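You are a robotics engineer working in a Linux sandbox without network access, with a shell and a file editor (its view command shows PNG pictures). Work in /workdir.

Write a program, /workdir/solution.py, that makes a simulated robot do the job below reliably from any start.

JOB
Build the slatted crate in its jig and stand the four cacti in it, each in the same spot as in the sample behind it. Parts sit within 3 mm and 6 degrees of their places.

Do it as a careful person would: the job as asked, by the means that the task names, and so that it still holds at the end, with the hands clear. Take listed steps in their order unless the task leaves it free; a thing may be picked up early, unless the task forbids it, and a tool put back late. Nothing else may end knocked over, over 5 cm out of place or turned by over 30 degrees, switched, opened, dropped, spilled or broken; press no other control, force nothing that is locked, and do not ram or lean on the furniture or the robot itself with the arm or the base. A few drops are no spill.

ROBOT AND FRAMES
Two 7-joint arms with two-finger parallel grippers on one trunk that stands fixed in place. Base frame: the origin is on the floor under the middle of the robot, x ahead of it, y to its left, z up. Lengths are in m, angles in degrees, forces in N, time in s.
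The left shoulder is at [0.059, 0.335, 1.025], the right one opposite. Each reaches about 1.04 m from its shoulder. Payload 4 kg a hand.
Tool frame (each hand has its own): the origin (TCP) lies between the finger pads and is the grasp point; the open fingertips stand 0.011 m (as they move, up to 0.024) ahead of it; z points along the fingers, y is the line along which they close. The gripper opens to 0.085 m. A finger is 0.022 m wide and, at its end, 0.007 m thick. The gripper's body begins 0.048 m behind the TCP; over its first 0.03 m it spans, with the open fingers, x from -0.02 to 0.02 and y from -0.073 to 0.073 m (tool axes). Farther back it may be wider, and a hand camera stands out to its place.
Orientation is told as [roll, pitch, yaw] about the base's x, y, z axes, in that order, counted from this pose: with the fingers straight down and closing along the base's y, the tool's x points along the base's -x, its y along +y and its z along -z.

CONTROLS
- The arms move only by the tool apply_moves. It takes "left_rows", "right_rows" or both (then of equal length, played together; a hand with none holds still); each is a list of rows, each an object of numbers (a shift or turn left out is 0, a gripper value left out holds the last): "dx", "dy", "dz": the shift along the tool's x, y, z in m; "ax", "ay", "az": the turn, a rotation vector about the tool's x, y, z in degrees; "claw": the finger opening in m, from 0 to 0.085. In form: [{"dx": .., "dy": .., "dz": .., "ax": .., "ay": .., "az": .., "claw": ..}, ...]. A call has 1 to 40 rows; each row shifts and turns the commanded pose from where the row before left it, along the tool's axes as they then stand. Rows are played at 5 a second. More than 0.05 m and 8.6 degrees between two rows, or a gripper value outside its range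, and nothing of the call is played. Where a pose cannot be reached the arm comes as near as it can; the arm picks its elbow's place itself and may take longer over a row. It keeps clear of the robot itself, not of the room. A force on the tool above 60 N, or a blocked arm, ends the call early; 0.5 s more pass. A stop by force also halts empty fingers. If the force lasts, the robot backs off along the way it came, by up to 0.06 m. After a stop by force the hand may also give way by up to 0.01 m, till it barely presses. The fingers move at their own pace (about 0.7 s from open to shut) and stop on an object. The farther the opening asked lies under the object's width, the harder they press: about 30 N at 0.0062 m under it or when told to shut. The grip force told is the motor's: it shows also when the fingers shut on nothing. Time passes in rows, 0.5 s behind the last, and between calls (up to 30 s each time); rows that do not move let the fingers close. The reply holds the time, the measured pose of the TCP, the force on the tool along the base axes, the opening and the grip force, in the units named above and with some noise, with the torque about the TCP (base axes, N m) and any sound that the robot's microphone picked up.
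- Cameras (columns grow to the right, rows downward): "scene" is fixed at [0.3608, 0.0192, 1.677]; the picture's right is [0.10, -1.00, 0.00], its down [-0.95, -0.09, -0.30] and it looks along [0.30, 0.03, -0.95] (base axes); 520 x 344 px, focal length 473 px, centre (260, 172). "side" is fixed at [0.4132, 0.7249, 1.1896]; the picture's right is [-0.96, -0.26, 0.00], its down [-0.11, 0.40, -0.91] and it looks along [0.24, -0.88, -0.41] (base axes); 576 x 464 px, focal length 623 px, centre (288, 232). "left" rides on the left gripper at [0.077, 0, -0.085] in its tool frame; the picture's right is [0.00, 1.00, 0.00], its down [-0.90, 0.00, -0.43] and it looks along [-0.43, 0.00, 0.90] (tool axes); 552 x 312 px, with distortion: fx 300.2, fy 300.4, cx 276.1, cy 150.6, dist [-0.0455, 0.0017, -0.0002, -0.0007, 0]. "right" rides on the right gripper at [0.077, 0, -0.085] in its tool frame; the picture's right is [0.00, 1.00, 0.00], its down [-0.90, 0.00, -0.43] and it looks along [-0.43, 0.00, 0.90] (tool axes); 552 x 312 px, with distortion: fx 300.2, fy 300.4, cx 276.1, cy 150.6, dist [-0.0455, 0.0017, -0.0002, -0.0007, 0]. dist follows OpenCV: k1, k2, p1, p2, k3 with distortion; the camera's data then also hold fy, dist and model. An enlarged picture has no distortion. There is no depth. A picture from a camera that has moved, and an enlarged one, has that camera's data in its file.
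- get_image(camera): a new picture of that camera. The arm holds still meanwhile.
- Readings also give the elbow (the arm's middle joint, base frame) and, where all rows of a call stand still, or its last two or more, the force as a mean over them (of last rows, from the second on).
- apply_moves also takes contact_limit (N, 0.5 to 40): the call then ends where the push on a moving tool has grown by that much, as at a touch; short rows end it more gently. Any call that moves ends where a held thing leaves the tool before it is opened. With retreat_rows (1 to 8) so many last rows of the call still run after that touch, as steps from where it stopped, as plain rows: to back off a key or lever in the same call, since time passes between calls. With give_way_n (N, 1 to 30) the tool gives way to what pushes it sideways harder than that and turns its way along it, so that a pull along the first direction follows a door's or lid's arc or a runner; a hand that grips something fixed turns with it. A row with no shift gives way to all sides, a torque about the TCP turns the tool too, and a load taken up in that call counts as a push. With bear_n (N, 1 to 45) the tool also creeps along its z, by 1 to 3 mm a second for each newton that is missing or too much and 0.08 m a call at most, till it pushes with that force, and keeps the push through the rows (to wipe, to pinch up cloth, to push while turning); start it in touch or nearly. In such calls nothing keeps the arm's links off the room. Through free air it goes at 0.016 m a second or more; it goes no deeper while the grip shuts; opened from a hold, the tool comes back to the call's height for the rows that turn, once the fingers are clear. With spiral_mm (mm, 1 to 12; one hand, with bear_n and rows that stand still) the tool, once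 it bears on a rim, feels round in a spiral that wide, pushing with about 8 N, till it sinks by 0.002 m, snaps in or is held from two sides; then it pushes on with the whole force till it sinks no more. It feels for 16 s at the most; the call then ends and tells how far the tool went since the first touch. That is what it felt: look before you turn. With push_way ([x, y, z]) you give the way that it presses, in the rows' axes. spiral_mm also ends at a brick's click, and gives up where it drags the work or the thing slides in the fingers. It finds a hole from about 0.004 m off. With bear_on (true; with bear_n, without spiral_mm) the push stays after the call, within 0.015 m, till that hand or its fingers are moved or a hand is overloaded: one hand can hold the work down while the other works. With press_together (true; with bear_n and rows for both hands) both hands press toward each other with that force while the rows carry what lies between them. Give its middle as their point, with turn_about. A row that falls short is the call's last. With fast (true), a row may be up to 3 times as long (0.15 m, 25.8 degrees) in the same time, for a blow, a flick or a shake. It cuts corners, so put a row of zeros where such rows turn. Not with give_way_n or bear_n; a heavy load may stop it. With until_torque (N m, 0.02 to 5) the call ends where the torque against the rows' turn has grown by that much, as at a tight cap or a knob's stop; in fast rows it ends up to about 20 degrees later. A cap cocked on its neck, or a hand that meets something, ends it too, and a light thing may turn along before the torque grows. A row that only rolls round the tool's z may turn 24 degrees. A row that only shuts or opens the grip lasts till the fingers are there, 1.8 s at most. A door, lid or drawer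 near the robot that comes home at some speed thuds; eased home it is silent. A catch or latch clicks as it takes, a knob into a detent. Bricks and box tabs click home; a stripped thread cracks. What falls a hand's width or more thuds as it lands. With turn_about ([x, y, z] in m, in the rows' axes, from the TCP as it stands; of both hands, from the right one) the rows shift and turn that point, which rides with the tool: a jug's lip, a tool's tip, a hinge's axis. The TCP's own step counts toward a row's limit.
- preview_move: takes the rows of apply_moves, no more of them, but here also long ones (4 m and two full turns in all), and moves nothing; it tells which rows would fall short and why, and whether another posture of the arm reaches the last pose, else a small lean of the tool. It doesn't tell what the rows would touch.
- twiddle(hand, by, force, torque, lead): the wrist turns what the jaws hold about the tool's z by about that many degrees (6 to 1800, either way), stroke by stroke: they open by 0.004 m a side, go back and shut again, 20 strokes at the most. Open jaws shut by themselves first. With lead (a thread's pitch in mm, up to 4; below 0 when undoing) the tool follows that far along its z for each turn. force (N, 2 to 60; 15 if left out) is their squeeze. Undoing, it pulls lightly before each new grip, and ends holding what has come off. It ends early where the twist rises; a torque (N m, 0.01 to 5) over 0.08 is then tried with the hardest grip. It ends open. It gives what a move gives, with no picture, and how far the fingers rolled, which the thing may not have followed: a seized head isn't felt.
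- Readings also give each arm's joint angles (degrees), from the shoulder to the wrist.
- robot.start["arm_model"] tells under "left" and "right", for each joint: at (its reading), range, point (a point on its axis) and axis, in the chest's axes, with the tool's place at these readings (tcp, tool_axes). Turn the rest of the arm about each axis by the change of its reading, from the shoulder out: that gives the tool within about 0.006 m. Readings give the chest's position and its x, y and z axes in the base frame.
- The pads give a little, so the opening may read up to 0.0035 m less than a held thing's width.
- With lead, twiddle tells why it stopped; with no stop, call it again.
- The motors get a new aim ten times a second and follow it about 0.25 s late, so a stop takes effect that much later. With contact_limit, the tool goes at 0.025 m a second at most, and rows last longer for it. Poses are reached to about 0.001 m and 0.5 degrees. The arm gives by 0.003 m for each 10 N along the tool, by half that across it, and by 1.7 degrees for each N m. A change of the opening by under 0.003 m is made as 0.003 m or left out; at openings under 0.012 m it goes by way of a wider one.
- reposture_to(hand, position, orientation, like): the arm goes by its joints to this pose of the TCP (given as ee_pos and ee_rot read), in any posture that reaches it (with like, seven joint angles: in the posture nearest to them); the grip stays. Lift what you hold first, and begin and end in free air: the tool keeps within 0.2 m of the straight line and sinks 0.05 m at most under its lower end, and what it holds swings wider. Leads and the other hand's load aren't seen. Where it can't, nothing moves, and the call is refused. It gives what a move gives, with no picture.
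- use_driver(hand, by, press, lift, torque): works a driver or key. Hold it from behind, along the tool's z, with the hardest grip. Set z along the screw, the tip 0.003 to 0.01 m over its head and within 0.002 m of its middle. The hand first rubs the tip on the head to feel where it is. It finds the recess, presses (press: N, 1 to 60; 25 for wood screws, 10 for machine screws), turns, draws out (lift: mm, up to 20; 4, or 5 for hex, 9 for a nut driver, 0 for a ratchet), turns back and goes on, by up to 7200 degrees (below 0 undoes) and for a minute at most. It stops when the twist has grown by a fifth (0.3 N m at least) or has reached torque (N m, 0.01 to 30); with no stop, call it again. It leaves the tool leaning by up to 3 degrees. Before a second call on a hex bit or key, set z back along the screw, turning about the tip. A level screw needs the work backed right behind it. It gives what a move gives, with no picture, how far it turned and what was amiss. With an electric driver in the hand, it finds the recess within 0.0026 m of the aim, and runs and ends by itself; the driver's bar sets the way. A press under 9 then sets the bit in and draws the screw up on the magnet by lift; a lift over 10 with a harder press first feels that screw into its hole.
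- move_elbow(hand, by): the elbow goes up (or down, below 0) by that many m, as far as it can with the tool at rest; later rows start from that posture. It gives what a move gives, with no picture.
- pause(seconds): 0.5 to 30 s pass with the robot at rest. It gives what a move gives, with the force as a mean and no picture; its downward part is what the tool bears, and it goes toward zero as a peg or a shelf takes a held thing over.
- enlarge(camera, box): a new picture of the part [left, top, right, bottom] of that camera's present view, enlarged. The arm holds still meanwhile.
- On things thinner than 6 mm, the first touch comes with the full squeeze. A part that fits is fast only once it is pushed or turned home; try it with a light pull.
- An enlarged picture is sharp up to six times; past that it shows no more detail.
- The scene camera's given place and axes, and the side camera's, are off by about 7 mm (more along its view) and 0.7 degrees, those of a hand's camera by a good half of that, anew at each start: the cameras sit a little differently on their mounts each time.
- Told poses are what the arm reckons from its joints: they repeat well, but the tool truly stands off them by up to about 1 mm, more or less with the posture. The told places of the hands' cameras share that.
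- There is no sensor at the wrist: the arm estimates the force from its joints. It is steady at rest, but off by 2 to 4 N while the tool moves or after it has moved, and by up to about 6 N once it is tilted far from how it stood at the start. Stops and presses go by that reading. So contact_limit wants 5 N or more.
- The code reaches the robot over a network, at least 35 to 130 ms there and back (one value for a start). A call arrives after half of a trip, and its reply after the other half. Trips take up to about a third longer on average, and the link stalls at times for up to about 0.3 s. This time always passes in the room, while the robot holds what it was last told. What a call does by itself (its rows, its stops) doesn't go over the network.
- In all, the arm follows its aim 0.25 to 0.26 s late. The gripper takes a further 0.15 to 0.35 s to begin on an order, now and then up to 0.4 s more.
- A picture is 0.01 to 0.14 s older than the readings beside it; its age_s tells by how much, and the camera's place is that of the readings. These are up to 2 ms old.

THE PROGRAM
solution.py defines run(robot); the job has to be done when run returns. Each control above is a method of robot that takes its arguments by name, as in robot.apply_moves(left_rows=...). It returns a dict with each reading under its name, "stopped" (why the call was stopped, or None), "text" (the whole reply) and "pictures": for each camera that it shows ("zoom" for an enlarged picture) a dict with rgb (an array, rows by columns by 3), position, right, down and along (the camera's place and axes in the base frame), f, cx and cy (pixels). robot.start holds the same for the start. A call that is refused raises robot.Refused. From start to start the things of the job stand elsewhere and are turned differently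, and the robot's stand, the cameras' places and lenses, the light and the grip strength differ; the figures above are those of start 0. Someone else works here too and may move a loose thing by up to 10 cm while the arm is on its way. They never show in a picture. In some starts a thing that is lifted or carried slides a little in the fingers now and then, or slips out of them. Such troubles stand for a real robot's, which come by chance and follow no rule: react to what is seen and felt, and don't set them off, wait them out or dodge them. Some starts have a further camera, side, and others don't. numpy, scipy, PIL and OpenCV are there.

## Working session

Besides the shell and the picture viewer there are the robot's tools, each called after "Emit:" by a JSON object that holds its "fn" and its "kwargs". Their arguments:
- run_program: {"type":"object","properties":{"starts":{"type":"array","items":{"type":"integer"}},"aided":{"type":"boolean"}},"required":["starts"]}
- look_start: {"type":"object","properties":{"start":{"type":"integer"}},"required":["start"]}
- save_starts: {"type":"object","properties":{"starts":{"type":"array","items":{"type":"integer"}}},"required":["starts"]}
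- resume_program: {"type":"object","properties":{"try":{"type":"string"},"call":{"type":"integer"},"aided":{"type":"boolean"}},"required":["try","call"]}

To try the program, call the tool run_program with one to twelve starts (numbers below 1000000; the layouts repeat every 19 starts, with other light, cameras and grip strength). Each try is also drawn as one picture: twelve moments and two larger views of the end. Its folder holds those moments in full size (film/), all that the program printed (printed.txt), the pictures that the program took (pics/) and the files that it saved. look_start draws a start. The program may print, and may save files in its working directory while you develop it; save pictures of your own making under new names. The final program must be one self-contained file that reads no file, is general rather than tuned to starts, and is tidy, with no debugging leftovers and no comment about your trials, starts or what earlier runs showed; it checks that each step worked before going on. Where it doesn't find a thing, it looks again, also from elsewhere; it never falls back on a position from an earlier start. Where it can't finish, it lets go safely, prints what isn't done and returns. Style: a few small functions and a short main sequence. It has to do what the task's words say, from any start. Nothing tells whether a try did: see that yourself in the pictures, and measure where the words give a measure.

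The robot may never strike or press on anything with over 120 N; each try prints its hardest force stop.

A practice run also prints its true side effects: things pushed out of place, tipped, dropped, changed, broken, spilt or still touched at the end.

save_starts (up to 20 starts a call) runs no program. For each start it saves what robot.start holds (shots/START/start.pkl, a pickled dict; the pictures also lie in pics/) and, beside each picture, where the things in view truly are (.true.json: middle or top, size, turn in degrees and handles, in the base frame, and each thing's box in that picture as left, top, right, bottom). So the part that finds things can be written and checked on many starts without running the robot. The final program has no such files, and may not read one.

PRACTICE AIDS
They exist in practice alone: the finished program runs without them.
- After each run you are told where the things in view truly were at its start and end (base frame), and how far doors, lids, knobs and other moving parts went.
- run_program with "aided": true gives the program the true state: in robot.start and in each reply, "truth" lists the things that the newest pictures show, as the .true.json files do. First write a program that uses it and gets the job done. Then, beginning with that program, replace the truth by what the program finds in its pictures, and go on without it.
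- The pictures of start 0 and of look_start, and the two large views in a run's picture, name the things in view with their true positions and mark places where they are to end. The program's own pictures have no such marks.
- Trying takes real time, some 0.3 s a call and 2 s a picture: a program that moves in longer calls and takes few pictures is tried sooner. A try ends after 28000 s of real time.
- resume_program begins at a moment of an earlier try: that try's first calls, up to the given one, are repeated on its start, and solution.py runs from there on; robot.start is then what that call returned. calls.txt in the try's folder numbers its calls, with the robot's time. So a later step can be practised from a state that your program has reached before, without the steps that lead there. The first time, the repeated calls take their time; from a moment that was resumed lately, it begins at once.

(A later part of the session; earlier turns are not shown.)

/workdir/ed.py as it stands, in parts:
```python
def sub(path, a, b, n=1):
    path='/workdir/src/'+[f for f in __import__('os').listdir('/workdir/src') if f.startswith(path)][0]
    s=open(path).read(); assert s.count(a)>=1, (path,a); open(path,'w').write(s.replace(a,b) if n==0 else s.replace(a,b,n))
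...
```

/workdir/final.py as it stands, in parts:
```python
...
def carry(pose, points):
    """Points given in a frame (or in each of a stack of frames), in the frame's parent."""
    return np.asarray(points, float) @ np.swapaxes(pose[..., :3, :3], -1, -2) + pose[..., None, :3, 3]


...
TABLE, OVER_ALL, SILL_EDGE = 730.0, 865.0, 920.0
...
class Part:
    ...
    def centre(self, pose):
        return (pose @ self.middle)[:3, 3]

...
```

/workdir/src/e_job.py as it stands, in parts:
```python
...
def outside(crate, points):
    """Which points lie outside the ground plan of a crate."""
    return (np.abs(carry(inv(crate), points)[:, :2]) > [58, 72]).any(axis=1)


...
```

```bash
cd /workdir && wc -l src/*.py && cat mk.sh && cat src/e_job.py
```

```text
   489 src/a_base.py
   116 src/b_vision.py
   239 src/c_parts.py
   190 src/d_survey.py
   685 src/e_job.py
     7 src/t_reach.py
    31 src/t_survey.py
   165 src/z_debug.py
  1922 total
#!/bin/bash
cd /workdir; cat src/a_base.py src/b_vision.py src/c_parts.py src/d_survey.py src/e_job.py > final.py
if [ "$1" = final ]; then cp final.py solution.py; else cat final.py src/z_debug.py > solution.py; fi
python3 -m py_compile solution.py && wc -l final.py


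# ---------------------------------------------------------------- planning

SILL = block((SILL_EDGE, -500, 900), (SILL_EDGE + 30, 500, 920), 20, 5)
SAMPLE_BULK = np.r_[block((-48, -62, -29), (48, 62, 53), 14, 5), block((-20, -30, 66), (20, 30, 79), 14, 6)]
ASIDES = [frame(yaw=137.5 * n) @ frame(0.42 * n ** 0.5) @ frame(yaw=-137.5 * n) for n in range(36)]
LANDING = 9
Plan = namedtuple("Plan", "cost hand grip goal")


def outside(crate, points):
    """Which points lie outside the ground plan of a crate."""
    return (np.abs(carry(inv(crate), points)[:, :2]) > [58, 72]).any(axis=1)


def clearance(poses, opening, spheres):
    """The least gap between a hand in these poses and the spheres."""
    boxes = hand_boxes(opening)
    middles, halves, least = boxes.mean(axis=1), (boxes[:, 1] - boxes[:, 0]) / 2, 80.0
    for pose in poses:
        local = shifted(inv(pose), spheres)
        local = local[norm(local[:, :2], axis=1) < 180]
        gaps = norm(np.maximum(np.abs(local[:, None, :3] - middles) - halves, 0), axis=2) - local[:, 3:]
        over_table = (carry(pose, middles)[:, 2] - halves @ np.abs(pose[2, :3])).min() - TABLE
        least = min(gaps.min(initial=least), over_table)
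    return least


def way(hand, pose, rise):
    """Poses along a hand's way up from a pose: first straight up, then to the travelling height."""
    low = hand.over(pose, rise)
    high = hand.aloft(low, OVER_ALL + 50)
    return [pose, hand.over(pose, rise / 2), low, frame(*(high - low)[:3, 3] / 2) @ low, high]


def effort(hand, pose, upright, rise, opening, spheres):
    """A cost for coming down to a pose, the last of the way without leaning; infinite if there is no room."""
    cost = max(hand.strain(pose), hand.strain(raised(pose, upright)))
    gap = clearance(way(hand, pose, rise), opening, spheres) if cost < np.inf else 0
    return cost + max(10 - gap, 0) / 2 if gap > 2.5 else np.inf


def best_plan(hands, part, grips, goals, spheres, handed=False):
    """The easiest way to take a part and bring it to one of the goals (pairs of pose and cost), if any."""
    best, starts = Plan(np.inf, None, None, None), []
    for hand, grip in itertools.product(hands, grips):
        taking = 0 if handed else effort(hand, part.pose @ grip.pose, 10, part.rise, grip.wide, spheres)
        starts.append((taking + grip.cost, hand, grip))
    for start, hand, grip in sorted(starts, key=lambda entry: entry[0]):
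        for goal, cost in goals:
            swing = abs(hand.turn_of(goal @ grip.pose)[2] - hand.turn_of(part.pose @ grip.pose)[2])
            cost += start + swing / 180 * (0.5 + abs(angles(grip.pose)[1]) / 15)
            if cost < best.cost:
                cost += effort(hand, goal @ grip.pose, part.entry, part.entry, grip.loose, spheres)
                best = Plan(cost, hand, grip, goal) if cost < best.cost else best
    return best if best.hand else None


def meeting(giver, hold, grip, place):
    """The easiest pose for a part to pass from a hold of one hand to a grip of the other, and its cost."""
    a, b = hold.pose[:3, 2], grip.pose[:3, 2]
    y, z = giver.side * (a - b) / norm(a - b), (a + b) / norm(a + b)
    fork = frame(*grip.pose[:3, 3])
    fork[:3, :3] = np.column_stack([np.cross(y, z), y, z])
    poses = [frame(*place, 0, pitch, yaw) @ inv(fork) for pitch in (-10, -25, 5, 20) for yaw in (0, -25, 25)]
    costs = [giver.strain(pose @ hold.pose) + giver.other.strain(pose @ grip.pose) for pose in poses]
    return poses[np.argmin(costs)], min(costs) + abs(a @ b) * 3


def passing_grips(giver, part, hold, place):
    """The grips by which the other hand can take a part out of a hold."""
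    body = shifted(raised(hold.pose, 2 * TABLE), hand_bulk(hold.wide, 7))
    for grip, shift in itertools.product(part.grips, (0, -8, 8) if part.flat else (0,)):
        grip = grip._replace(pose=frame(shift) @ grip.pose, wide=grip.width + 22, cost=grip.cost + abs(shift))
        if -0.56 < hold.pose[:3, 2] @ grip.pose[:3, 2] < 0.45:
            gap = clearance([raised(grip.pose, 2 * TABLE + by) for by in (0, 25, 60)], grip.wide, body)
            if gap > 5:
                yield grip._replace(cost=grip.cost + max(15 - gap, 0) + meeting(giver, hold, grip, place)[1])


def best_holds(hands, part, spheres):
    """The hands and holds that can pick up a fallen part: the easiest first, but less strictly so after misses."""
    holds = []
    for hand, hold in itertools.product(hands, part.fallen_grips()):
        pose = raised(part.pose @ hold.pose, LANDING)
        if clearance([pose], hold.wide, part.spheres()) > 0.5:
            cost = hold.cost + effort(hand, pose, 10, 30, hold.wide, spheres)
            holds.append((cost + 2 * len(part.misses) * CHANCE.random(), hand, hold))
    return [(hand, hold) for cost, hand, hold in sorted(holds, key=lambda entry: entry[0]) if cost < np.inf]


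def way_out(part, spheres, crate):
    """The shift by which a lying part best gets clear of what stands higher than its underside, if any does."""
    body, walls = part.spheres()[:, :2], spheres[spheres[:, 2] + spheres[:, 3] > part.lowest(part.pose) + 3, :2]

    def crowding(shift):
        gaps = [norm(body[:, None] + share * np.array(shift) - walls, axis=2).min(axis=1) for share in (0.3, 0.6, 1)]
        return np.exp(-np.array(gaps) / 12).mean()

    shifts = [shift for shift in circle(0, 0, 32, 16)
              if (np.abs(carry(inv(crate) @ frame(*shift), [part.centre(part.pose)])[0, :2]) < [155, 250]).all()]
    best = min(shifts, key=crowding, default=(0, 0))
    return frame(*best) if crowding(best) < 0.85 * crowding((0, 0)) else None


def best_touch(hands, part, shift, spheres):
    """The hand and the pose for its shut fingertips to bear on a lying part and draw it along, if there are any."""
    best = (np.inf, None, None)
    for (x, z), hand, yaw, roll in itertools.product(part.pads, hands, range(0, 360, 45), (0, -20, 20, -38, 38)):
        pad = frame(*carry(part.pose, [(x, 0, z)])[0], roll=roll, yaw=angles(part.pose)[2] + yaw)
        pose, cost = raised(pad @ frame(y=6 * np.sign(roll)), 1.5), abs(roll) / 10 + abs(x) / 5
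        for end in (pose, shift @ pose):
            cost += effort(hand, hand.over(end, 8), 10, 30, 0, spheres) if cost < best[0] else 0
        best = (cost, hand, pose) if cost < best[0] else best
    return best[1:]


# ---------------------------------------------------------------- the work

class Job:
    """What is known of the table, and the steps that the hands take on it."""

    def __init__(self, robot):
        self.hands = left, right = Hand(robot, "left"), Hand(robot, "right")
        left.other, right.other = right, left
        self.crate, self.sample = frame(), None
        self.parts, self.fixtures = [], []
        self.views, self.first_views, self.before = [], [], []

    @property
    def sides(self):
        return self.parts[:2]

    def overlook(self, x, y, points=None):
        """Pictures from both hands, held high on either side of a place on the table."""
        share, y = np.clip((x - 640) / 220, -0.7, 1.2), np.clip(y, -260, 260)
        leftward = y + 160 > self.hands[0].pose[1, 3]
        for hand in self.hands[::1 if leftward else -1]:
            target = (640 + 220 * share, y + 160 * hand.side, 750)
            hand.travel(hand.aiming(target, 470 + 50 * share, 0, 4 - 18 * share), opening=AJAR)
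        return [self.picture(hand, points) for hand in self.hands]

    def picture(self, hand, points):
        """A picture in which the battens and the walls built so far count as screens."""
        view = hand.look(points)
        view.hide(self.crate, BATTEN_BOXES)
        for part in self.parts:
            if part.flat and part.done:
                view.hide(part.pose, part.boxes)
        return view

    def close_up(self, spot, reach):
        """Pictures of a spot from either side and from above."""
        points, hand = spot + ring(reach, reach, 0), self.hands[int(spot[1] < 0)]
        views = self.overlook(*spot[:2], points)
        hand.other.rest()
        hand.travel(hand.aiming(spot, 340, 180, 30))
        views.append(self.picture(hand, points))
        for view in views:
            view.hide(self.sample, WALL_BOXES)
        return views

    def find_crate(self):
        """Find the jig, and set the cameras right by the floor that lies in it."""
        for x, y in ((660, -50), (760, 50), (560, 0)):
            jig, score = find_fixture(self.overlook(x, y), JIG_LOOK, [])
            if score > 0.5:
                floors = [calibrate(hand, raised(jig, 18)) for hand in self.hands]
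                self.hands[1].rest()
                return frames(np.mean([values_of(floor) for floor in floors], axis=0))
        raise Stuck("the jig was not found")

    def find_rack(self, name, pattern, pieces, slots, bulk):
        """The poses of the parts that stand in a rack."""
        pieces = np.concatenate([moved(slot, pieces) for slot in slots])
        for x, y in ((660, -50), (760, -150), (760, 100), (560, 0)):
            rack, likeness = find_fixture(self.overlook(x, self.crate[1, 3] + y), pattern, [self.crate])
            views = self.overlook(*rack[:2, 3], carry(rack, pieces[:, 0]))
            rack, score = locate(views, wooden(pieces), rack, (14, 14, 0, 0, 0, 8))
            if likeness + score > 0.85:
                self.fixtures.append(shifted(rack, bulk))
                return [rack @ slot for slot in slots]
        raise Stuck(f"the {name} were not found")

    def read_sample(self):
        """Find the sample; gives a cactus for each hole, to be stood and turned as there."""
        scores = [dict.fromkeys(KINDS, 0.0) for _ in HOLES]
        for aside in (0, -70, 70, -130):
            rough = find_sample(self.overlook(880, self.crate[1, 3] + aside), self.crate)
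            views = self.overlook(rough[0, 3], rough[1, 3] + aside, carry(rough, TOP_EDGES[:, 0]))
            self.sample, score = locate(views, wooden(TOP_EDGES), rough, (14, 14, 3, 0, 0, 8))
            if score < 0.35:
                continue
            fits = [{name: fit_cactus(views, kind, (self.sample @ hole)[:3, 3], 3) for name, kind in KINDS.items()}
                    for hole in HOLES]
            for row, fit in zip(scores, fits):
                row.update({name: row[name] + fit[name][1] for name in KINDS})
            order, lead = best_order(scores)
            if lead > 0.25:
                turns = [angles(inv(self.sample) @ fit[name][0])[2] for name, fit in zip(order, fits)]
                return [Cactus(name, hole @ frame(yaw=turn)) for name, hole, turn in zip(order, HOLES, turns)]
        raise Stuck("the sample cannot be read")

    def survey(self):
        """Find the crate's floor, read the sample and find every part."""
        for hand in self.hands:
            hand.rest()
        self.crate = self.find_crate()
        self.fixtures = [shifted(self.crate, JIG_BULK)]
        slats = self.find_rack("end slats", SLAT_RACK_LOOK, SLAT_EDGES, SLAT_SLOTS, SLAT_RACK_BULK)
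        sides = self.find_rack("sides", SIDE_RACK_LOOK, SIDE_EDGES, SIDE_SLOTS, SIDE_RACK_BULK)
        self.parts = [Side("side", *poses) for poses in zip(sides, SIDE_SEATS)]
        self.parts += [Slat("end slat", *poses) for poses in zip(slats, SLAT_SEATS)]
        self.parts += sorted(self.read_sample(), key=lambda cactus: cactus.kind.stems[:, 2].max())
        self.find_cacti()
        self.first_views = self.views

    def loose_cacti(self):
        return [part for part in self.parts if isinstance(part, Cactus) and not part.done]

    def twins(self, part):
        return [other for other in self.parts if other is not part and other.name == part.name]

    def glance(self):
        return self.overlook(640, self.crate[1, 3] - 50)

    def scan(self):
        """Take pictures of the whole table."""
        far = self.overlook(860, self.crate[1, 3] - 50)
        self.views = self.glance() + far

    def spots(self, step, *boxes):
        """Spots all over the table, but for some crates."""
        spots = table_spots(step)
        for box in boxes:
            spots = spots[outside(box, spots)]
        return spots

    def find_cacti(self):
        """Look over the whole table for the cacti that are not yet in the crate, standing or fallen."""
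        self.scan()
        missing = self.loose_cacti()
        for spot in likely_spots(self.views, self.spots(3, self.sample, self.crate), len(missing) + 4):
            if missing:
                views = self.overlook(*spot[:2], spot + lattice([-8, 8], [-8, 8], [0, 95]))
                fits = [(*fit_cactus(views, cactus.kind, spot, 10), cactus) for cactus in missing]
                pose, score, cactus = max(fits, key=lambda fit: fit[1])
                if score > 0.47:
                    cactus.pose = pose
                    missing.remove(cactus)
        for cactus in missing:
            self.find_fallen(cactus)

    def leads(self, part):
        """Rough poses for a part, where things have changed: since the survey, and at the crate of late."""
        spots = self.spots(4, self.sample)
        aside = np.abs(carry(inv(self.crate), spots))
        around, near = outside(self.crate, spots) & (aside[:, 1] < 345), aside.max(axis=1) < 100
        for earlier, chosen in ((self.first_views, around), (self.before, near)):
            places = (spots[chosen, None] + axis(*range(2, 90, 6))).reshape(-1, 3)
            poses = likely_poses(list(map(View.since, self.views, earlier)) or self.views, part, places, 80)
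            for _ in range(3):
                yield from poses[:1]
                poses = [pose for pose in poses if norm(part.centre(pose) - part.centre(poses[0])) > 25]

    def find_fallen(self, part):
        """Look for a part that has fallen, with less trust in a place where it was missed; True if it is found."""
        reach, best = norm(shifted(inv(part.middle), part.bulk)[:, :3], axis=1).max() + 10, (None, 0.4)
        for guess in self.leads(part):
            pose, score = fit_fallen(self.close_up(part.centre(guess), reach), part, guess)
            for places, doubt in (([twin.pose for twin in self.twins(part)], 1), (part.misses, 0.15)):
                score -= doubt * any(norm(part.centre(pose) - part.centre(place)) < 8 for place in places)
            score *= outside(self.sample, [part.centre(pose)])[0]
            best = max(best, (pose, score), key=lambda fit: fit[1])
            if score > part.sure:
                break
        if best[0] is not None:
            part.pose = part.resting(best[0])
< truncated lines 294-402 >
...), opening=0)
            if not hand.feel(raised(pose, -8), 2, 6) and hand.pose[2, 3] - pose[2, 3] < LANDING:
                hand.move(shift @ hand.aim, 3, bear_n=7)
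            hand.move(hand.over(hand.aim, 40), 8)
            raise Lost(part, "it had to be drawn clear")

    def hand_over(self, giver, part, grip, pose):
        """Pass the held part to the other hand, at that pose."""
        taker, lying, offer = giver.other, part.pose, pose @ inv(part.held)
        start = taker.over(pose @ grip.pose, 70)
        try:
            if not (giver.travel(offer, offer[2, 3]) and taker.travel(taker.hanging(start), opening=grip.wide)
                    and taker.move(start, 20)):
                raise Stuck("the hands cannot be brought together")
            part.pose = giver.pose @ part.held
            self.pinch(taker, part, grip, 70)
            giver.grip(part.grip.loose)
            taker.load, part.grip, part.held = part, grip, inv(grip.pose)
            giver.move(giver.aim @ frame(z=60), 8)
        finally:
            part.pose, idle = lying, giver if taker.load else taker
            idle.move(idle.hanging(idle.aim), 20)
            idle.rest()

    def hover(self, hand, part, grip, rise):
        hand.other.rest()
        hand.go(hand.over(part.pose @ grip.pose, rise), opening=grip.wide)
        if abs(hand.opening - grip.wide) > 3:
            hand.grip(grip.wide)

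    def look_over(self, hand, part):
        """Correct a part's pose from the hand above it; gives how far off it was."""
        view = hand.look(part.spheres()[:, :3], 20)
        if part.tilt < 10:
            pose, score = part.standing(view, part.pose, part.slack)
        else:
            pivot = frame(*part.centre(part.pose))
            pose, _ = locate([view], part.shape, part.pose, (10, 10, 0, 0, 0, 6), pivot)
            pose, score = locate([view], part.shape, pose, (2, 2, 2, 2, 2, 1), pivot)
            pose = part.resting(pose)
        if score < 0.4:
            raise Lost(part, "it is not where it was seen")
        (shift, turn), part.pose = mismatch(pose @ part.middle, part.pose @ part.middle), pose
        if part.flat and mismatch(pose, part.slot)[0] < 4:
            part.slot = pose
        return max(shift, turn / 3)

    def pinch(self, hand, part, grip, rise):
        """Come down by touch and shut the fingers on a part; if they catch on something else, a little higher."""
        goal = part.pose @ grip.pose
        hand.move(hand.over(goal, rise), 5)
        free = hand.feel(goal, 2 if grip.fallen else 4, 8)
        if free or hand.pose[2, 3] - goal[2, 3] < LANDING * grip.fallen:
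            for higher in (0 if free else tuck(grip.wide) - tuck(grip.width), 2):
                if higher:
                    hand.move(raised(hand.aim, higher))
                hand.grip(max(grip.width - SQUEEZE, 0))
                if hand.holds(grip):
                    return
                hand.grip(grip.wide)
        hand.move(hand.over(goal, rise), 8)
        raise Lost(part, "the fingers did not get hold of it")

    def lift(self, hand, part, grip, rise):
        hand.load, part.grip = part, grip
        part.held = part.squared(inv(hand.pose) @ part.pose)
        hand.move(hand.over(hand.aim, 10), 2.5)
        hand.move(hand.over(part.pose @ grip.pose, rise), 5)

    def ferry(self, hand, part, pose):
        """Carry the held part to a pose, passing over everything on the table."""
        hanging = hand.pose[2, 3] - part.lowest(hand.pose @ part.held)
        hand.go(hand.over(pose @ inv(part.held), 0), OVER_ALL + hanging)

    def let_go(self, hand, part, pose, rise):
        hand.grip(part.grip.loose)
        part.pose = pose
        hand.move(hand.over(hand.aim, rise), 8)

    def stand(self, hand, part, goal):
        """Set the held part down by touch alone."""
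        self.ferry(hand, part, raised(goal, part.rise))
        hand.feel(raised(goal, -3) @ inv(part.held), 3, 6)
        self.let_go(hand, part, goal, part.rise)

    def watch(self, hand, spheres):
        """Bring the other hand's camera to where it sees a thing at this hand's fingers from the side."""
        watcher, body, points = hand.other, hand.spheres(), carry(inv(hand.pose), spheres[:, :3])
        target = spheres[:, :3].mean(axis=0) + [0, 0, 20]

        def cost(pose):
            unseen = struck(hand_boxes(hand.opening), (inv(hand.pose) @ pose @ watcher.camera)[:3, 3], points, 1).mean()
            cramped, sideways = max(75 - clearance([pose], AJAR, body), 0), abs(pose[:3, 0] @ hand.pose[:3, 1])
            barred, far = max(15 - clearance(watcher.course(pose)[::3], AJAR, body), 0), norm(pose[:3, 3] - target)
            return watcher.strain(pose) / 4 + cramped / 10 + barred / 5 + 4 * unseen + far / 200 - 2 * sideways

        poses = [min((watcher.aiming(target, distance, yaw * watcher.side, -32) for distance in (340, 390, 450)),
                     key=cost) for yaw in (-20, 0, 20, 245, 270, 295, 320)]
        for pose in sorted(poses, key=cost)[:3]:
            if mismatch(watcher.pose, pose)[0] > 30:
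                watcher.travel(pose, opening=AJAR)
            if mismatch(watcher.pose, pose)[0] < 60:
                return
            watcher.rest()
        raise Stuck("the other hand cannot get a view of it")

    def sight(self, hand, spheres, walls=True):
        """A picture of a part in the crate, set right by floor and walls, and how far off those seemed to stand."""
        view = hand.look(np.r_[spheres[:, :3], carry(self.crate, lattice([-48, 48], [-62, 62], [0, 59]))], 10)
        bodies = [spheres] + [part.spheres() for part in self.parts if part.done]
        marks = FLOOR_EDGES[view.clear_of(bodies, carry(self.crate, FLOOR_EDGES[:, 0]))]
        if walls and all(side.done for side in self.sides):
            marks = np.r_[marks, WALL_EDGES[view.clear_of([spheres], carry(self.crate, WALL_EDGES[:, 0]))]]
        offset = locate([view], wooden(marks), self.crate, (4, 4, 0.1, 0.1, 0.1, 1.5))[0] @ inv(self.crate)
        view.pose = inv(offset) @ view.pose
        view.screens += [(inv(self.crate) @ view.pose, WALL_BOXES)] * walls
        return view, offset

    def measure(self, hand, part):
        """See from both hands how the part lies in one; gives how far the crate seems to stand off from it."""
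        spheres = shifted(hand.pose @ part.held, part.bulk)
        self.watch(hand, spheres)
        (own, offset), (other, _) = self.sight(hand, spheres), self.sight(hand.other, spheres)
        holder = inv(offset) @ hand.pose
        pivot = frame(*carry(holder, [(0, 0, 10)])[0], yaw=angles(holder)[2])
        pose, score = fit_held([own, other], part, holder @ part.squared(part.held), pivot)
        if score < 0.25:
            raise Stuck("it cannot be seen in the hand")
        part.held = inv(holder) @ pose
        return offset

    def dip(self, hand, part, seat):
        """Dip a slat into its grooves and look again: one that catches turns in the fingers, too lightly to be felt."""
        before, free = part.held, hand.feel(raised(seat, part.entry - 14), 3, 7)
        hand.move(raised(seat, part.entry), 4)
        self.measure(hand, part)
        return free and part.apart(before, part.held) < 4

    def lower(self, hand, part, seats):
        """Lower the hand by touch toward each in turn of some poses that may seat its part; True once one does."""
        for seat in seats:
            hand.move(raised(seat, part.clear), 4)
            if isinstance(part, Slat) and not self.dip(hand, part, seat):
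                break
            hand.feel(raised(seat, 3), 4, 7)
            if hand.pose[2, 3] - seat[2, 3] < part.leeway + 1.8:
                hand.feel(raised(seat, -6), 1.5, 7)
            if hand.pose[2, 3] - seat[2, 3] < part.leeway:
                return True
            if hand.pose[2, 3] - seat[2, 3] < part.clear - 6:
                hand.move(raised(hand.aim, 8), 2)
                break
        hand.move(raised(seat, part.entry), 4)
        return False

    def ease_home(self, hand, side):
        """Ease a held side inward and down, as its lowest slat can land on the jig's corner stops."""
        inward, start = frame(*-1.5 * (self.crate @ side.seat)[:3, 1]), hand.aim
        hand.move(inward @ raised(start, 1), 1)
        hand.feel(inward @ raised(start, -5), 1.5, 7)
        hand.move(inv(inward) @ hand.aim)

    def insert(self, hand, part, goal):
        """Line the held part up by sight and lower it into its seat, a little more aside at each new try."""
        self.ferry(hand, part, raised(goal, part.entry))
        part.pose, asides = goal, itertools.cycle(ASIDES)
        for _ in range(16):
            before = part.held
            offset = self.measure(hand, part)
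            if isinstance(part, Cactus):
                goal = goal @ frame(yaw=angles(inv(before) @ part.held)[2])
            seat = offset @ goal @ inv(part.held)
            if hand.stretch(seat) > REACH or clearance([seat], part.grip.loose, self.obstacles([part])) < 0.5:
                raise Stuck("it has turned too far in the fingers")
            if part.apart(before, part.held) >= 4:
                hand.travel(raised(seat, part.entry), hand.pose[2, 3])
            elif self.lower(hand, part, (next(asides) @ seat for _ in range(part.pokes))):
                if isinstance(part, Side):
                    self.ease_home(hand, part)
                return self.let_go(hand, part, goal, part.entry)
        raise Stuck("it will not go in")

    def judge(self, views, part):
        """Settle from some views whether a part sits in its seat."""
        pose, score = locate(views, part.model, part.pose, part.settle, part.pose @ part.foot)
        off = inv(self.crate @ part.seat @ part.foot) @ pose @ part.foot
        part.done = score > 0.3 and norm(off[:3, 3] / part.tolerance) < 1 and off[2, 2] > np.cos(np.radians(6))
        if score <= 0.3:
            raise Lost(part, "it cannot be seen in its seat")
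        part.pose = pose

    def lean(self, views, side):
        upright = self.crate @ side.seat
        pose, _ = locate(views, side.model, upright, (1, 0.5, 0.5, 7, 0, 0.5), upright @ side.foot)
        return abs(angles(inv(upright) @ pose)[0])

    def true_up(self, views):
        """Stand upright any side that is seen to lean."""
        for side in self.sides * 3:
            with contextlib.suppress(Stuck):
                if side.done and self.lean(views, side) > 1.4 and self.straighten(side):
                    views = [self.sight(hand, side.spheres(), walls=False)[0] for hand in self.hands]

    def inspect(self, hand, part):
        """See from both hands whether a part has stayed in its seat, and whether the sides are still upright."""
        views = [self.sight(camera, part.spheres(), walls=not part.flat)[0] for camera in (hand, hand.other)]
        self.judge(views, part)
        if part.flat:
            self.true_up(views)

    def oversee(self, spheres, walls=True):
        """Pictures of something in the crate, from both hands held high."""
        self.overlook(*self.crate[:2, 3])
        return [self.sight(hand, spheres, walls)[0] for hand in self.hands]

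    def review(self):
        """Look at the finished crate from both sides, for a cactus that a later one has put out of place."""
        cacti = [part for part in self.parts if isinstance(part, Cactus)]
        views = self.oversee(np.concatenate([cactus.spheres() for cactus in cacti]))
        for cactus in cacti:
            with contextlib.suppress(Lost):
                self.judge(views, cactus)

    def straighten(self, side):
        """Stand a side upright by shutting the fingers on it where it belongs; False if no hand can get at it."""
        side.pose = upright = self.crate @ side.seat
        grips = [grip._replace(wide=24) for grip in side.grips]
        plan = best_plan(self.hands, side, grips, [(upright, 0.0)], self.obstacles([side]))
        if plan:
            self.hover(plan.hand, side, plan.grip, side.rise)
            side.pose, side.grip = self.sight(plan.hand, side.spheres(), walls=False)[1] @ upright, plan.grip
            self.pinch(plan.hand, side, plan.grip, side.rise)
            self.ease_home(plan.hand, side)
            self.let_go(plan.hand, side, upright, side.rise)
            self.watch(plan.hand, side.spheres())
        return plan is not None

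    def put_back(self):
        """Set down whatever is held: as it lay, or where it can stand. A wooden part levels itself as it lands."""
        for hand in self.hands:
            part = hand.load
            if part:
                if part.flat and not part.grip.fallen:
                    part.held = inv(part.grip.pose)
                goals = [(part.pose, 0.0)] if part.grip.fallen else self.parking(part) or self.seats(part)
                goal, _ = min(goals, key=lambda goal: goal[1] + hand.strain(goal[0] @ inv(part.held)))
                self.stand(hand, part, goal)

    def go_at(self, part):
        """The next thing to do toward seating a part."""
        if part.pose is None:
            raise Lost(part, "it has not been found")
        plan = self.fetch(part, self.seats(part)) if part.tilt < 55 else None
        if plan is None and part.astray:
            if part.flat and abs(part.pose[2, 1]) > 0.7 and len(part.misses) in range(3, 20, 3):
                self.drag(part)
            plan = self.rescue(part)
        if plan is None:
            self.clear_the_way(part)
        elif plan.grip.fallen:
            self.stand(plan.hand, part, plan.goal)
        else:
            self.insert(plan.hand, part, plan.goal)
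            self.inspect(plan.hand, part)

    def install(self, part):
        """Go at a part until it is seen to sit in its place."""
        self.before = self.glance()
        for attempt in range(20):
            try:
                self.put_back()
                if attempt and isinstance(part, Slat):
                    self.true_up(self.oversee(self.sides[0].spheres(), walls=False))
                self.go_at(part)
            except Stuck as reason:
                print(f"{part.name}: {reason}")
                if isinstance(reason, Lost) and not any(hand.load for hand in self.hands):
                    self.search(reason.part)
            if part.done:
                return
        raise Stuck(f"the {part.name} could not be put in its place")


def run(robot):
    job = Job(robot)
    try:
        job.survey()
        for part in job.parts:
            job.install(part)
        job.review()
        for cactus in job.loose_cacti():
            job.install(cactus)
    except (Stuck, robot.Refused) as reason:
        left = ", ".join(part.name for part in job.parts if not part.done) or "the whole job"
        print(f"Stopped, as {reason}. Not done: {left}.")
    for step in (job.put_back, *(hand.rest for hand in job.hands)):
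        with contextlib.suppress(Stuck, robot.Refused):
            step()
```

```bash
cd /workdir && cat src/d_survey.py
```

```text
# ---------------------------------------------------------------- surveying the table

# A pattern lists a colour, its weight, and the points over a thing's foot that show it.
JIG_LOOK = [("board", 1, ring(61, 78, 6)), ("white", 1, ring(42, 56, 16)), ("table", 0.5, ring(76, 96, 0))]
SLAT_RACK_LOOK = [("board", 1, ring(105, 52, 5)), ("table", 1, ring(118, 65, 0)),
                  ("board", 0.5, lattice([-80, -40, 0, 40, 80], [-18, 18], [5]))]
SIDE_RACK_LOOK = [("board", 1, ring(46, 73, 5)[:15]), ("table", 1, ring(58, 86, 0)[:15]),
                  ("table", -1, ring(25, 60, 60)), ("board", -1, ring(20, 50, 55)), ("green", -1, ring(25, 60, 65)),
                  ("white", 0.5, lattice([-25, 23], [-58, 58], [73]))]
SAMPLE_LOOK = [("green", 1, lattice([-17.5, 17.5], [-23, 23], [46, 54, 62])), ("green", -1, ring(50, 58, 50)),
               ("table", -1, ring(50, 58, 50)), ("white", 0.5, lattice([-42, 42], [-58, 58], [59]))]
PLANT_LOOK = [("green", 1, axis(36, 43, 50)), ("green", -1, ring(24, 24, 40))]
BARE_LOOK = [("table", 1, np.r_[ring(26, 26, 0), ring(12, 12, 0)])]


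def evidence(views, pattern, places):
    """How well the views show a pattern at each of some places, which are spots or poses."""
    total = 0
    for colour, weight, points in pattern:
        shown, seen = 0, 0.2
        for view in views:
            pixels = view.pixels(places[:, None] + points if places.ndim == 2 else carry(places, points))
            free = read(view.free, pixels, order=0)
            shown, seen = shown + free * read(view.colours[colour], pixels), seen + free
        total = total + weight * (shown / seen).mean(axis=1)
    return total / sum(max(weight, 0) for _, weight, _ in pattern)


def table_spots(step):
    return lattice(np.arange(480, 980, step), np.arange(-480, 420, step), [TABLE])


def find_fixture(views, pattern, taken):
    """Where a jig or rack stands on the table, away from the poses taken, and how clear that is."""
    spots = table_spots(8)
    for pose in taken:
        spots = spots[norm(spots - pose[:3, 3], axis=1) > 120]
    spots = spots[evidence(views, pattern, spots).argmax()] + lattice(*[np.arange(-8, 9, 2)] * 2, [0])
    scores = evidence(views, pattern, spots)
    return frame(*spots[scores.argmax()]), scores.max()


def find_sample(views, crate):
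    """Roughly where the sample stands behind the jig."""
    spots = crate[:3, 3] + lattice(np.arange(100, 320, 3), np.arange(-200, 200, 3), [22])
    best = (-np.inf, None)
    for yaw in range(-42, 43, 6):
        pattern = [(colour, weight, carry(frame(yaw=yaw), points)) for colour, weight, points in SAMPLE_LOOK]
        scores = evidence(views, pattern, spots)
        if scores.max() > best[0]:
            best = (scores.max(), frame(*spots[scores.argmax()], yaw=yaw))
    return best[1]


def best_order(scores):
    """The kinds, hole by hole, that suit a table of scores best, and their lead over the next best order."""
    totals = {order: sum(row[kind] for row, kind in zip(scores, order)) for order in itertools.permutations(KINDS)}
    first, second = sorted(totals, key=totals.get, reverse=True)[:2]
    return first, totals[first] - totals[second]


def likely_spots(views, spots, count):
    """The spots at which something slim and green stands, the clearest first."""
    scores, found = evidence(views, PLANT_LOOK, spots), []
    while len(found) < count and scores.max() > 0.3:
        found.append(spots[scores.argmax()])
        scores[norm(spots - found[-1], axis=1) < 25] = 0
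    return found


def fit_cactus(views, kind, spot, within):
    """The best pose of this kind of cactus standing near a spot, and its agreement."""
    yaws, model = [0] if kind.turns is ALL_ROUND else range(0, 360, 45), cactus_model(kind)
    fits = [locate(views, model, frame(*spot, yaw=yaw), [within, within, 0, 0, 0, 24]) for yaw in yaws]
    pose, score = max(fits, key=lambda fit: fit[1])
    colours = [(colour, weight, carry(pose, points) - pose[:3, 3]) for colour, weight, points in crown(kind)]
    colours.append((kind.pot, 1, lattice([-11], [-5, 0, 5], [10, 19])))
    return pose, (score + evidence(views, colours, pose[None, :3, 3])[0]) / 2


def likely_poses(views, part, spots, count):
    """The poses near the spots, standing, leaning or lying, that look most like a part."""
    def likeness(middles):
        return evidence(views, part.look, middles.reshape(-1, 4, 4) @ inv(part.middle)).reshape(middles.shape[:-2])

    spots = spots[evidence(views, [(part.look[0][0], 1, axis(0))], spots) > 0.75]
    if not len(spots):
        return []
    rolls = CHANCE.choice([-90, -90, -65, -35, 0, 35, 65, 90, 90] if part.flat else [5, 30, 55, 75, 90, 90], 30000)
    poses = frames(np.c_[CHANCE.choice(spots, len(rolls)), rolls, 0 * rolls, CHANCE.uniform(0, 360, len(rolls))])
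    poses = poses @ frames(lattice(*[[0]] * 5, CHANCE.choice(part.turns, len(rolls))))
    poses = poses[np.argsort(-likeness(poses))[:count]]
    for size in np.geomspace(5, 0.8, 16):
        tried = poses[:, None] @ frames(np.r_[[[0] * 6], CHANCE.normal(0, size, (59, 6))] * [1, 1, 1, 2, 2, 2])
        scores = likeness(tried)
        poses = tried[np.arange(len(poses)), scores.argmax(axis=1)]
    scores = scores.max(axis=1)
    return list(poses[np.argsort(-scores)[:(scores > 0.3).sum()]] @ inv(part.middle))


def vouched(views, part, pose, scores):
    """The mean of the views' scores for a pose, by how much of the part each can see; less for what none sees."""
    seen = np.array([view.sees(carry(pose, part.bulk[:, :3])) for view in views])
    return seen.mean(axis=1) @ scores / max(seen.mean(axis=1).sum(), 1.5) * seen.any(axis=0).mean()


def fit_standing(views, part, guess):
    """The best pose of a wooden part that stands upright near a guess, and its agreement."""
    pose = part.resting(frames(values_of(guess @ part.middle) * [1, 1, 1, 0, 0, 1]) @ inv(part.middle), TABLE + 12)
    for spread in ((20, 14, 16, 0, 0, 7), (20, 2, 3, 0, 3, 3)):
        pose, _ = locate(views, part.model, pose, spread)
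    return pose, vouched(views, part, pose, [part.standing(view, pose, (3, 2, 0, 0, 0, 2))[1] for view in views])


def fit_lying(views, part, guess):
    """The best pose of a part close to a guess, and its agreement; the views need not quite agree on where it is."""
    pose, joint = locate(views, part.shape, guess, (3, 3, 3, 7, 4, 4 if part.flat else 25), guess @ part.middle)
    single = [locate([view], part.shape, pose, (3, 3, 0, 0, 0, 2), frame(*part.centre(pose)))[1] for view in views]
    return pose, vouched(views, part, pose, (2 * np.array(single) + joint) / 3)


def fit_fallen(views, part, guess):
    """The best pose of a part that stands, leans or lies near a guess, and its agreement."""
    spots, tried = part.centre(guess) + lattice(*[np.arange(-24, 25, 3)] * 2, np.arange(-15, 13, 3)), []
    for pose in [guess] + likely_poses(views, part, spots, 40):
        if len(tried) < 8 and all(part.apart(pose, other) > 8 for other in tried):
            tried.append(pose)
    best = max((fit_lying(views, part, pose) for pose in tried), key=lambda fit: fit[1])
    fits = [fit_standing(views, part, pose) for pose in (guess, guess @ frame(yaw=180), best[0]) if part.flat]
    if any(score > 0.58 for _, score in fits):
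        return max(fits, key=lambda fit: fit[1])
    for level, flip in itertools.product((True, False), part.flips):
        x, y, _, roll, _, yaw = values_of(best[0] @ part.middle)
        pose = frame(x, y, TABLE + 18, 90 * np.sign(roll), 0, yaw) @ inv(part.middle) if level else best[0]
        rough, _ = locate(views, part.shape, pose @ flip, (10, 16, 21, 0, 0, 0))
        best = max(best, fit_lying(views, part, rough), key=lambda fit: fit[1])
    return best


def fit_held(views, part, expected, pivot):
    """The best pose of a part that may have slid or turned between the fingertips (the pivot), and its agreement."""
    fits, wide = [], lattice([0, -11, 11, -22, 22] if part.flat else [0], [0, -11, 11, -22, 22, -33, 33])
    for changes in (wide[:3], wide[3:]):
        guesses = [pivot @ frame(x, pitch=turn) @ inv(pivot) @ expected for x, turn in changes]
        fits += [locate(views, part.outline, guess, part.wobble, pivot) for guess in guesses]
        pose, score = max(fits, key=lambda fit: fit[1] - 0.005 * sum(mismatch(fit[0], expected)))
        if score > 0.52:
            break
    return pose, score


def fit_floor(view, guess):
    """The pose in which a camera that is not yet set right shows the crate's floor, and its agreement."""
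    floor = wooden(FLOOR_EDGES)
    roughs = [locate([view], floor, raised(guess, height), [24, 24, 0, 0, 0, 6])[0] for height in range(-20, 21, 10)]
    return max((locate([view], floor, rough, [4, 4, 14, 1, 1, 1]) for rough in roughs), key=lambda fit: fit[1])


def calibrate(hand, crate):
    """Learn how the hand's camera sits on its mount, from the crate's floor and the fingers; gives the floor's pose."""
    matches, tips = [], {}
    hand.other.rest()
    for yaw, pitch, distance in ((0, -12, 290), (90, 10, 260), (270, 0, 270), (180, 25, 250),
                                 (135, 15, 300), (45, 0, 310), (0, 0, 250)):
        hand.move(hand.aiming(crate[:3, 3], distance, yaw * hand.side, pitch), opening=AJAR)
        view = hand.look(carry(crate, FLOOR_EDGES[:, 0]), 20)
        tips[view.with_fingers()] = hand.pose
        pose, score = fit_floor(view, crate)
        if score > 0.7:
            matches += matched(traced([view], wooden(FLOOR_EDGES), pose), pose, 0.7)
        if len(matches) == 4:
            break
    if len(matches) < 3:
        raise Stuck("the crate's floor cannot be made out")

    def place(values, view):
        return view.pose @ inv(view.told @ frames(values[:6])) @ tips.get(view, crate @ frames(values[6:]))

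    values, spread = np.zeros(12), np.array([12, 12, 25, 2, 2, 2, 30, 30, 0.3, 0.1, 0.1, 10])
    for tolerance in (10, 2):
        values = adjusted(matches, place, spread, values, tolerance)
    for view in tips:
        pose, _ = locate([view], fingertips(hand.opening), place(values, view), [0, 3, 0, 0, 0, 0])
        matches += matched(traced([view], fingertips(hand.opening), pose), pose, 0.7)
    for tolerance in (2, 0.4):
        values = adjusted(matches, place, spread, values, tolerance)
    hand.mount = frames(values[:6])
    return crate @ frames(values[6:])
```

```bash
cd /workdir && python3 - <<'E'
from ed import *
sub('e','''def outside(crate, points):
    """Which points lie outside the ground plan of a crate."""
    return (np.abs(carry(inv(crate), points)[:, :2]) > [58, 72]).any(axis=1)''','''def outside(crate, points, margin=0):
    """Which points lie outside the ground plan of a crate."""
    return (np.abs(carry(inv(crate), points)[:, :2]) - margin > [58, 72]).any(axis=1)''')
sub('e','''            score *= outside(self.sample, [part.centre(pose)])[0]
''','''            score *= outside(self.sample, [part.centre(pose)], 8 * (part.centre(pose)[2] > TABLE + 40))[0]
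''')
E
./mk.sh final; awk 'length>120' final.py; python3 -m pyflakes solution.py 2>/dev/null | head; grep -n "open(\|imwrite\|pickle\|truth" solution.py | head; sed -n 294,404p src/e_job.py
```

```text
1719 final.py

    def seats(self, part):
        return [(self.crate @ part.seat @ frame(yaw=turn), 0.5 * (turn != 0)) for turn in part.turns]

    def parking(self, part):
        """Goals where a part can stand aside: across the battens, in its rack, or on bare table before the jig."""
        if isinstance(part, Side):
            return [(self.crate @ frame(x, 0, 68, yaw=angles(part.seat)[2] + turn), abs(x) / 20 + turn / 60)
                    for x in (0, -14, 20) for turn in (0, 180)]
        if isinstance(part, Slat):
            return [(part.slot @ frame(yaw=turn), 0.0) for turn in part.turns]
        spots = carry(self.crate, lattice(np.arange(-165, -104, 15), np.arange(-280, 61, 10), [-18]))
        gaps = norm(spots[:, None, :2] - self.obstacles([])[:, :2], axis=2).min(axis=1)
        bare = evidence(self.views, BARE_LOOK, spots) > 0.6
        scores = np.minimum(gaps, 90) * bare - 0.02 * norm(spots - self.crate[:3, 3], axis=1)
        return [(frame(*spots[scores.argmax()], yaw=turn), 0.0) for turn in part.turns if scores.max() > 30]

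    def in_the_way(self, part):
        """The loose cacti that crowd a part, the worst first; a cactus may itself have to be taken anew."""
        cacti = [cactus for cactus in self.loose_cacti() if cactus.pose is not None]
        plans = (best_plan(self.hands, part, part.grips, goals, self.obstacles([part] + cacti))
                 for goals in (self.seats(part), self.parking(part)))
        for wish in filter(None, plans):
            poses = way(wish.hand, part.pose @ wish.grip.pose, part.rise) + [wish.goal @ wish.grip.pose]
            gaps = {cactus: clearance(poses, wish.grip.wide, cactus.spheres()) for cactus in cacti} | {part: 3}
            yield from (cactus for cactus in sorted(cacti, key=gaps.get) if gaps[cactus] <= 3)
        gaps = {cactus: norm(cactus.centre(cactus.pose) - part.centre(part.pose)) for cactus in cacti}
        yield from (cactus for cactus in sorted(cacti, key=gaps.get) if part.astray and 0 < gaps[cactus] < 100)

    def clear_the_way(self, part):
        """Stand aside a cactus that is in the way of a part; or else take first a twin that stands close to it."""
        for cactus in self.in_the_way(part):
            plan = self.fetch(cactus, self.parking(cactus))
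            if plan:
                return self.stand(plan.hand, cactus, plan.goal)
        gaps = {twin: norm(twin.centre(twin.pose) - part.centre(part.pose))
                for twin in self.twins(part) if not twin.done and not twin.misses}
        if min(gaps.values(), default=np.inf) > 110 or len(part.misses) < 2:
            raise Lost(part, "there is no room to take it")
        return part.swap(min(gaps, key=gaps.get))

    def fetch(self, part, goals):
        """Take a part in a way that suits one of the goals; gives the plan, or None if there is no such way."""
        for _ in range(6):
            plan = best_plan(self.hands, part, part.grips, goals, self.obstacles([part]))
            if plan is None:
                return None
            self.hover(plan.hand, part, plan.grip, part.rise)
            if self.look_over(plan.hand, part) < 8:
                self.pinch(plan.hand, part, plan.grip, part.rise)
                self.lift(plan.hand, part, plan.grip, part.rise)
                return plan
        raise Lost(part, "it cannot be made out clearly")

    def best_rescue(self, part, place):
        """A hand and hold for a fallen part, with a plan to stand it up or for the other hand to seat it; or None.

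        The more often it was missed, the nearer to the jig and the racks the fingers may feel their way down."""
        spheres, parking = self.obstacles([part]), self.parking(part)
        fixtures = shifted(frame(z=-min(len(part.misses) // 2, 3)), np.concatenate(self.fixtures))
        for hand, hold in best_holds(self.hands, part, np.r_[spheres, fixtures])[:50]:
            if hold.pose[2, 2] > 0.6:
                plan = best_plan([hand], part, [hold], parking, spheres, handed=True)
            else:
                grips = passing_grips(hand, part, hold, place)
                plan = best_plan([hand.other], part, grips, self.seats(part), spheres, handed=True)
            if plan:
                return hand, hold, plan
        return None

    def rescue(self, part):
        """Pick up a fallen part, and pass it on if it lay flat; gives the plan from there, or None if there is none."""
        place = carry(self.crate, [(-60, -130, 180)])[0]
        for _ in range(4):
            rescue = self.best_rescue(part, place)
            if rescue is None:
                return None
            hand, hold, plan = rescue
            self.hover(hand, part, hold, 40)
            if self.look_over(hand, part) < 4:
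                self.pinch(hand, part, hold, 40)
                self.lift(hand, part, hold, 40)
                if plan.hand is not hand:
                    self.hand_over(hand, part, plan.grip, meeting(hand, hold, plan.grip, place)[0])
                return plan
        raise Lost(part, "it cannot be made out clearly")

    def drag(self, part):
        """Draw a wooden part that lies in a tight place into the open, where it has to be looked for anew."""
        spheres = self.obstacles([part])
        shift = way_out(part, np.concatenate([spheres] + self.fixtures), self.crate)
        hand, pose = best_touch(self.hands, part, shift, spheres) if shift is not None else (None, None)
        if hand:
            hand.other.rest()
            hand.go(hand.over(pose, 30), opening=0)
            if not hand.feel(raised(pose, -8), 2, 6) and hand.pose[2, 3] - pose[2, 3] < LANDING:
                hand.move(shift @ hand.aim, 3, bear_n=7)
            hand.move(hand.over(hand.aim, 40), 8)
            raise Lost(part, "it had to be drawn clear")

    def hand_over(self, giver, part, grip, pose):
        """Pass the held part to the other hand, at that pose."""
        taker, lying, offer = giver.other, part.pose, pose @ inv(part.held)
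        start = taker.over(pose @ grip.pose, 70)
        try:
            if not (giver.travel(offer, offer[2, 3]) and taker.travel(taker.hanging(start), opening=grip.wide)
                    and taker.move(start, 20)):
                raise Stuck("the hands cannot be brought together")
            part.pose = giver.pose @ part.held
            self.pinch(taker, part, grip, 70)
            giver.grip(part.grip.loose)
```

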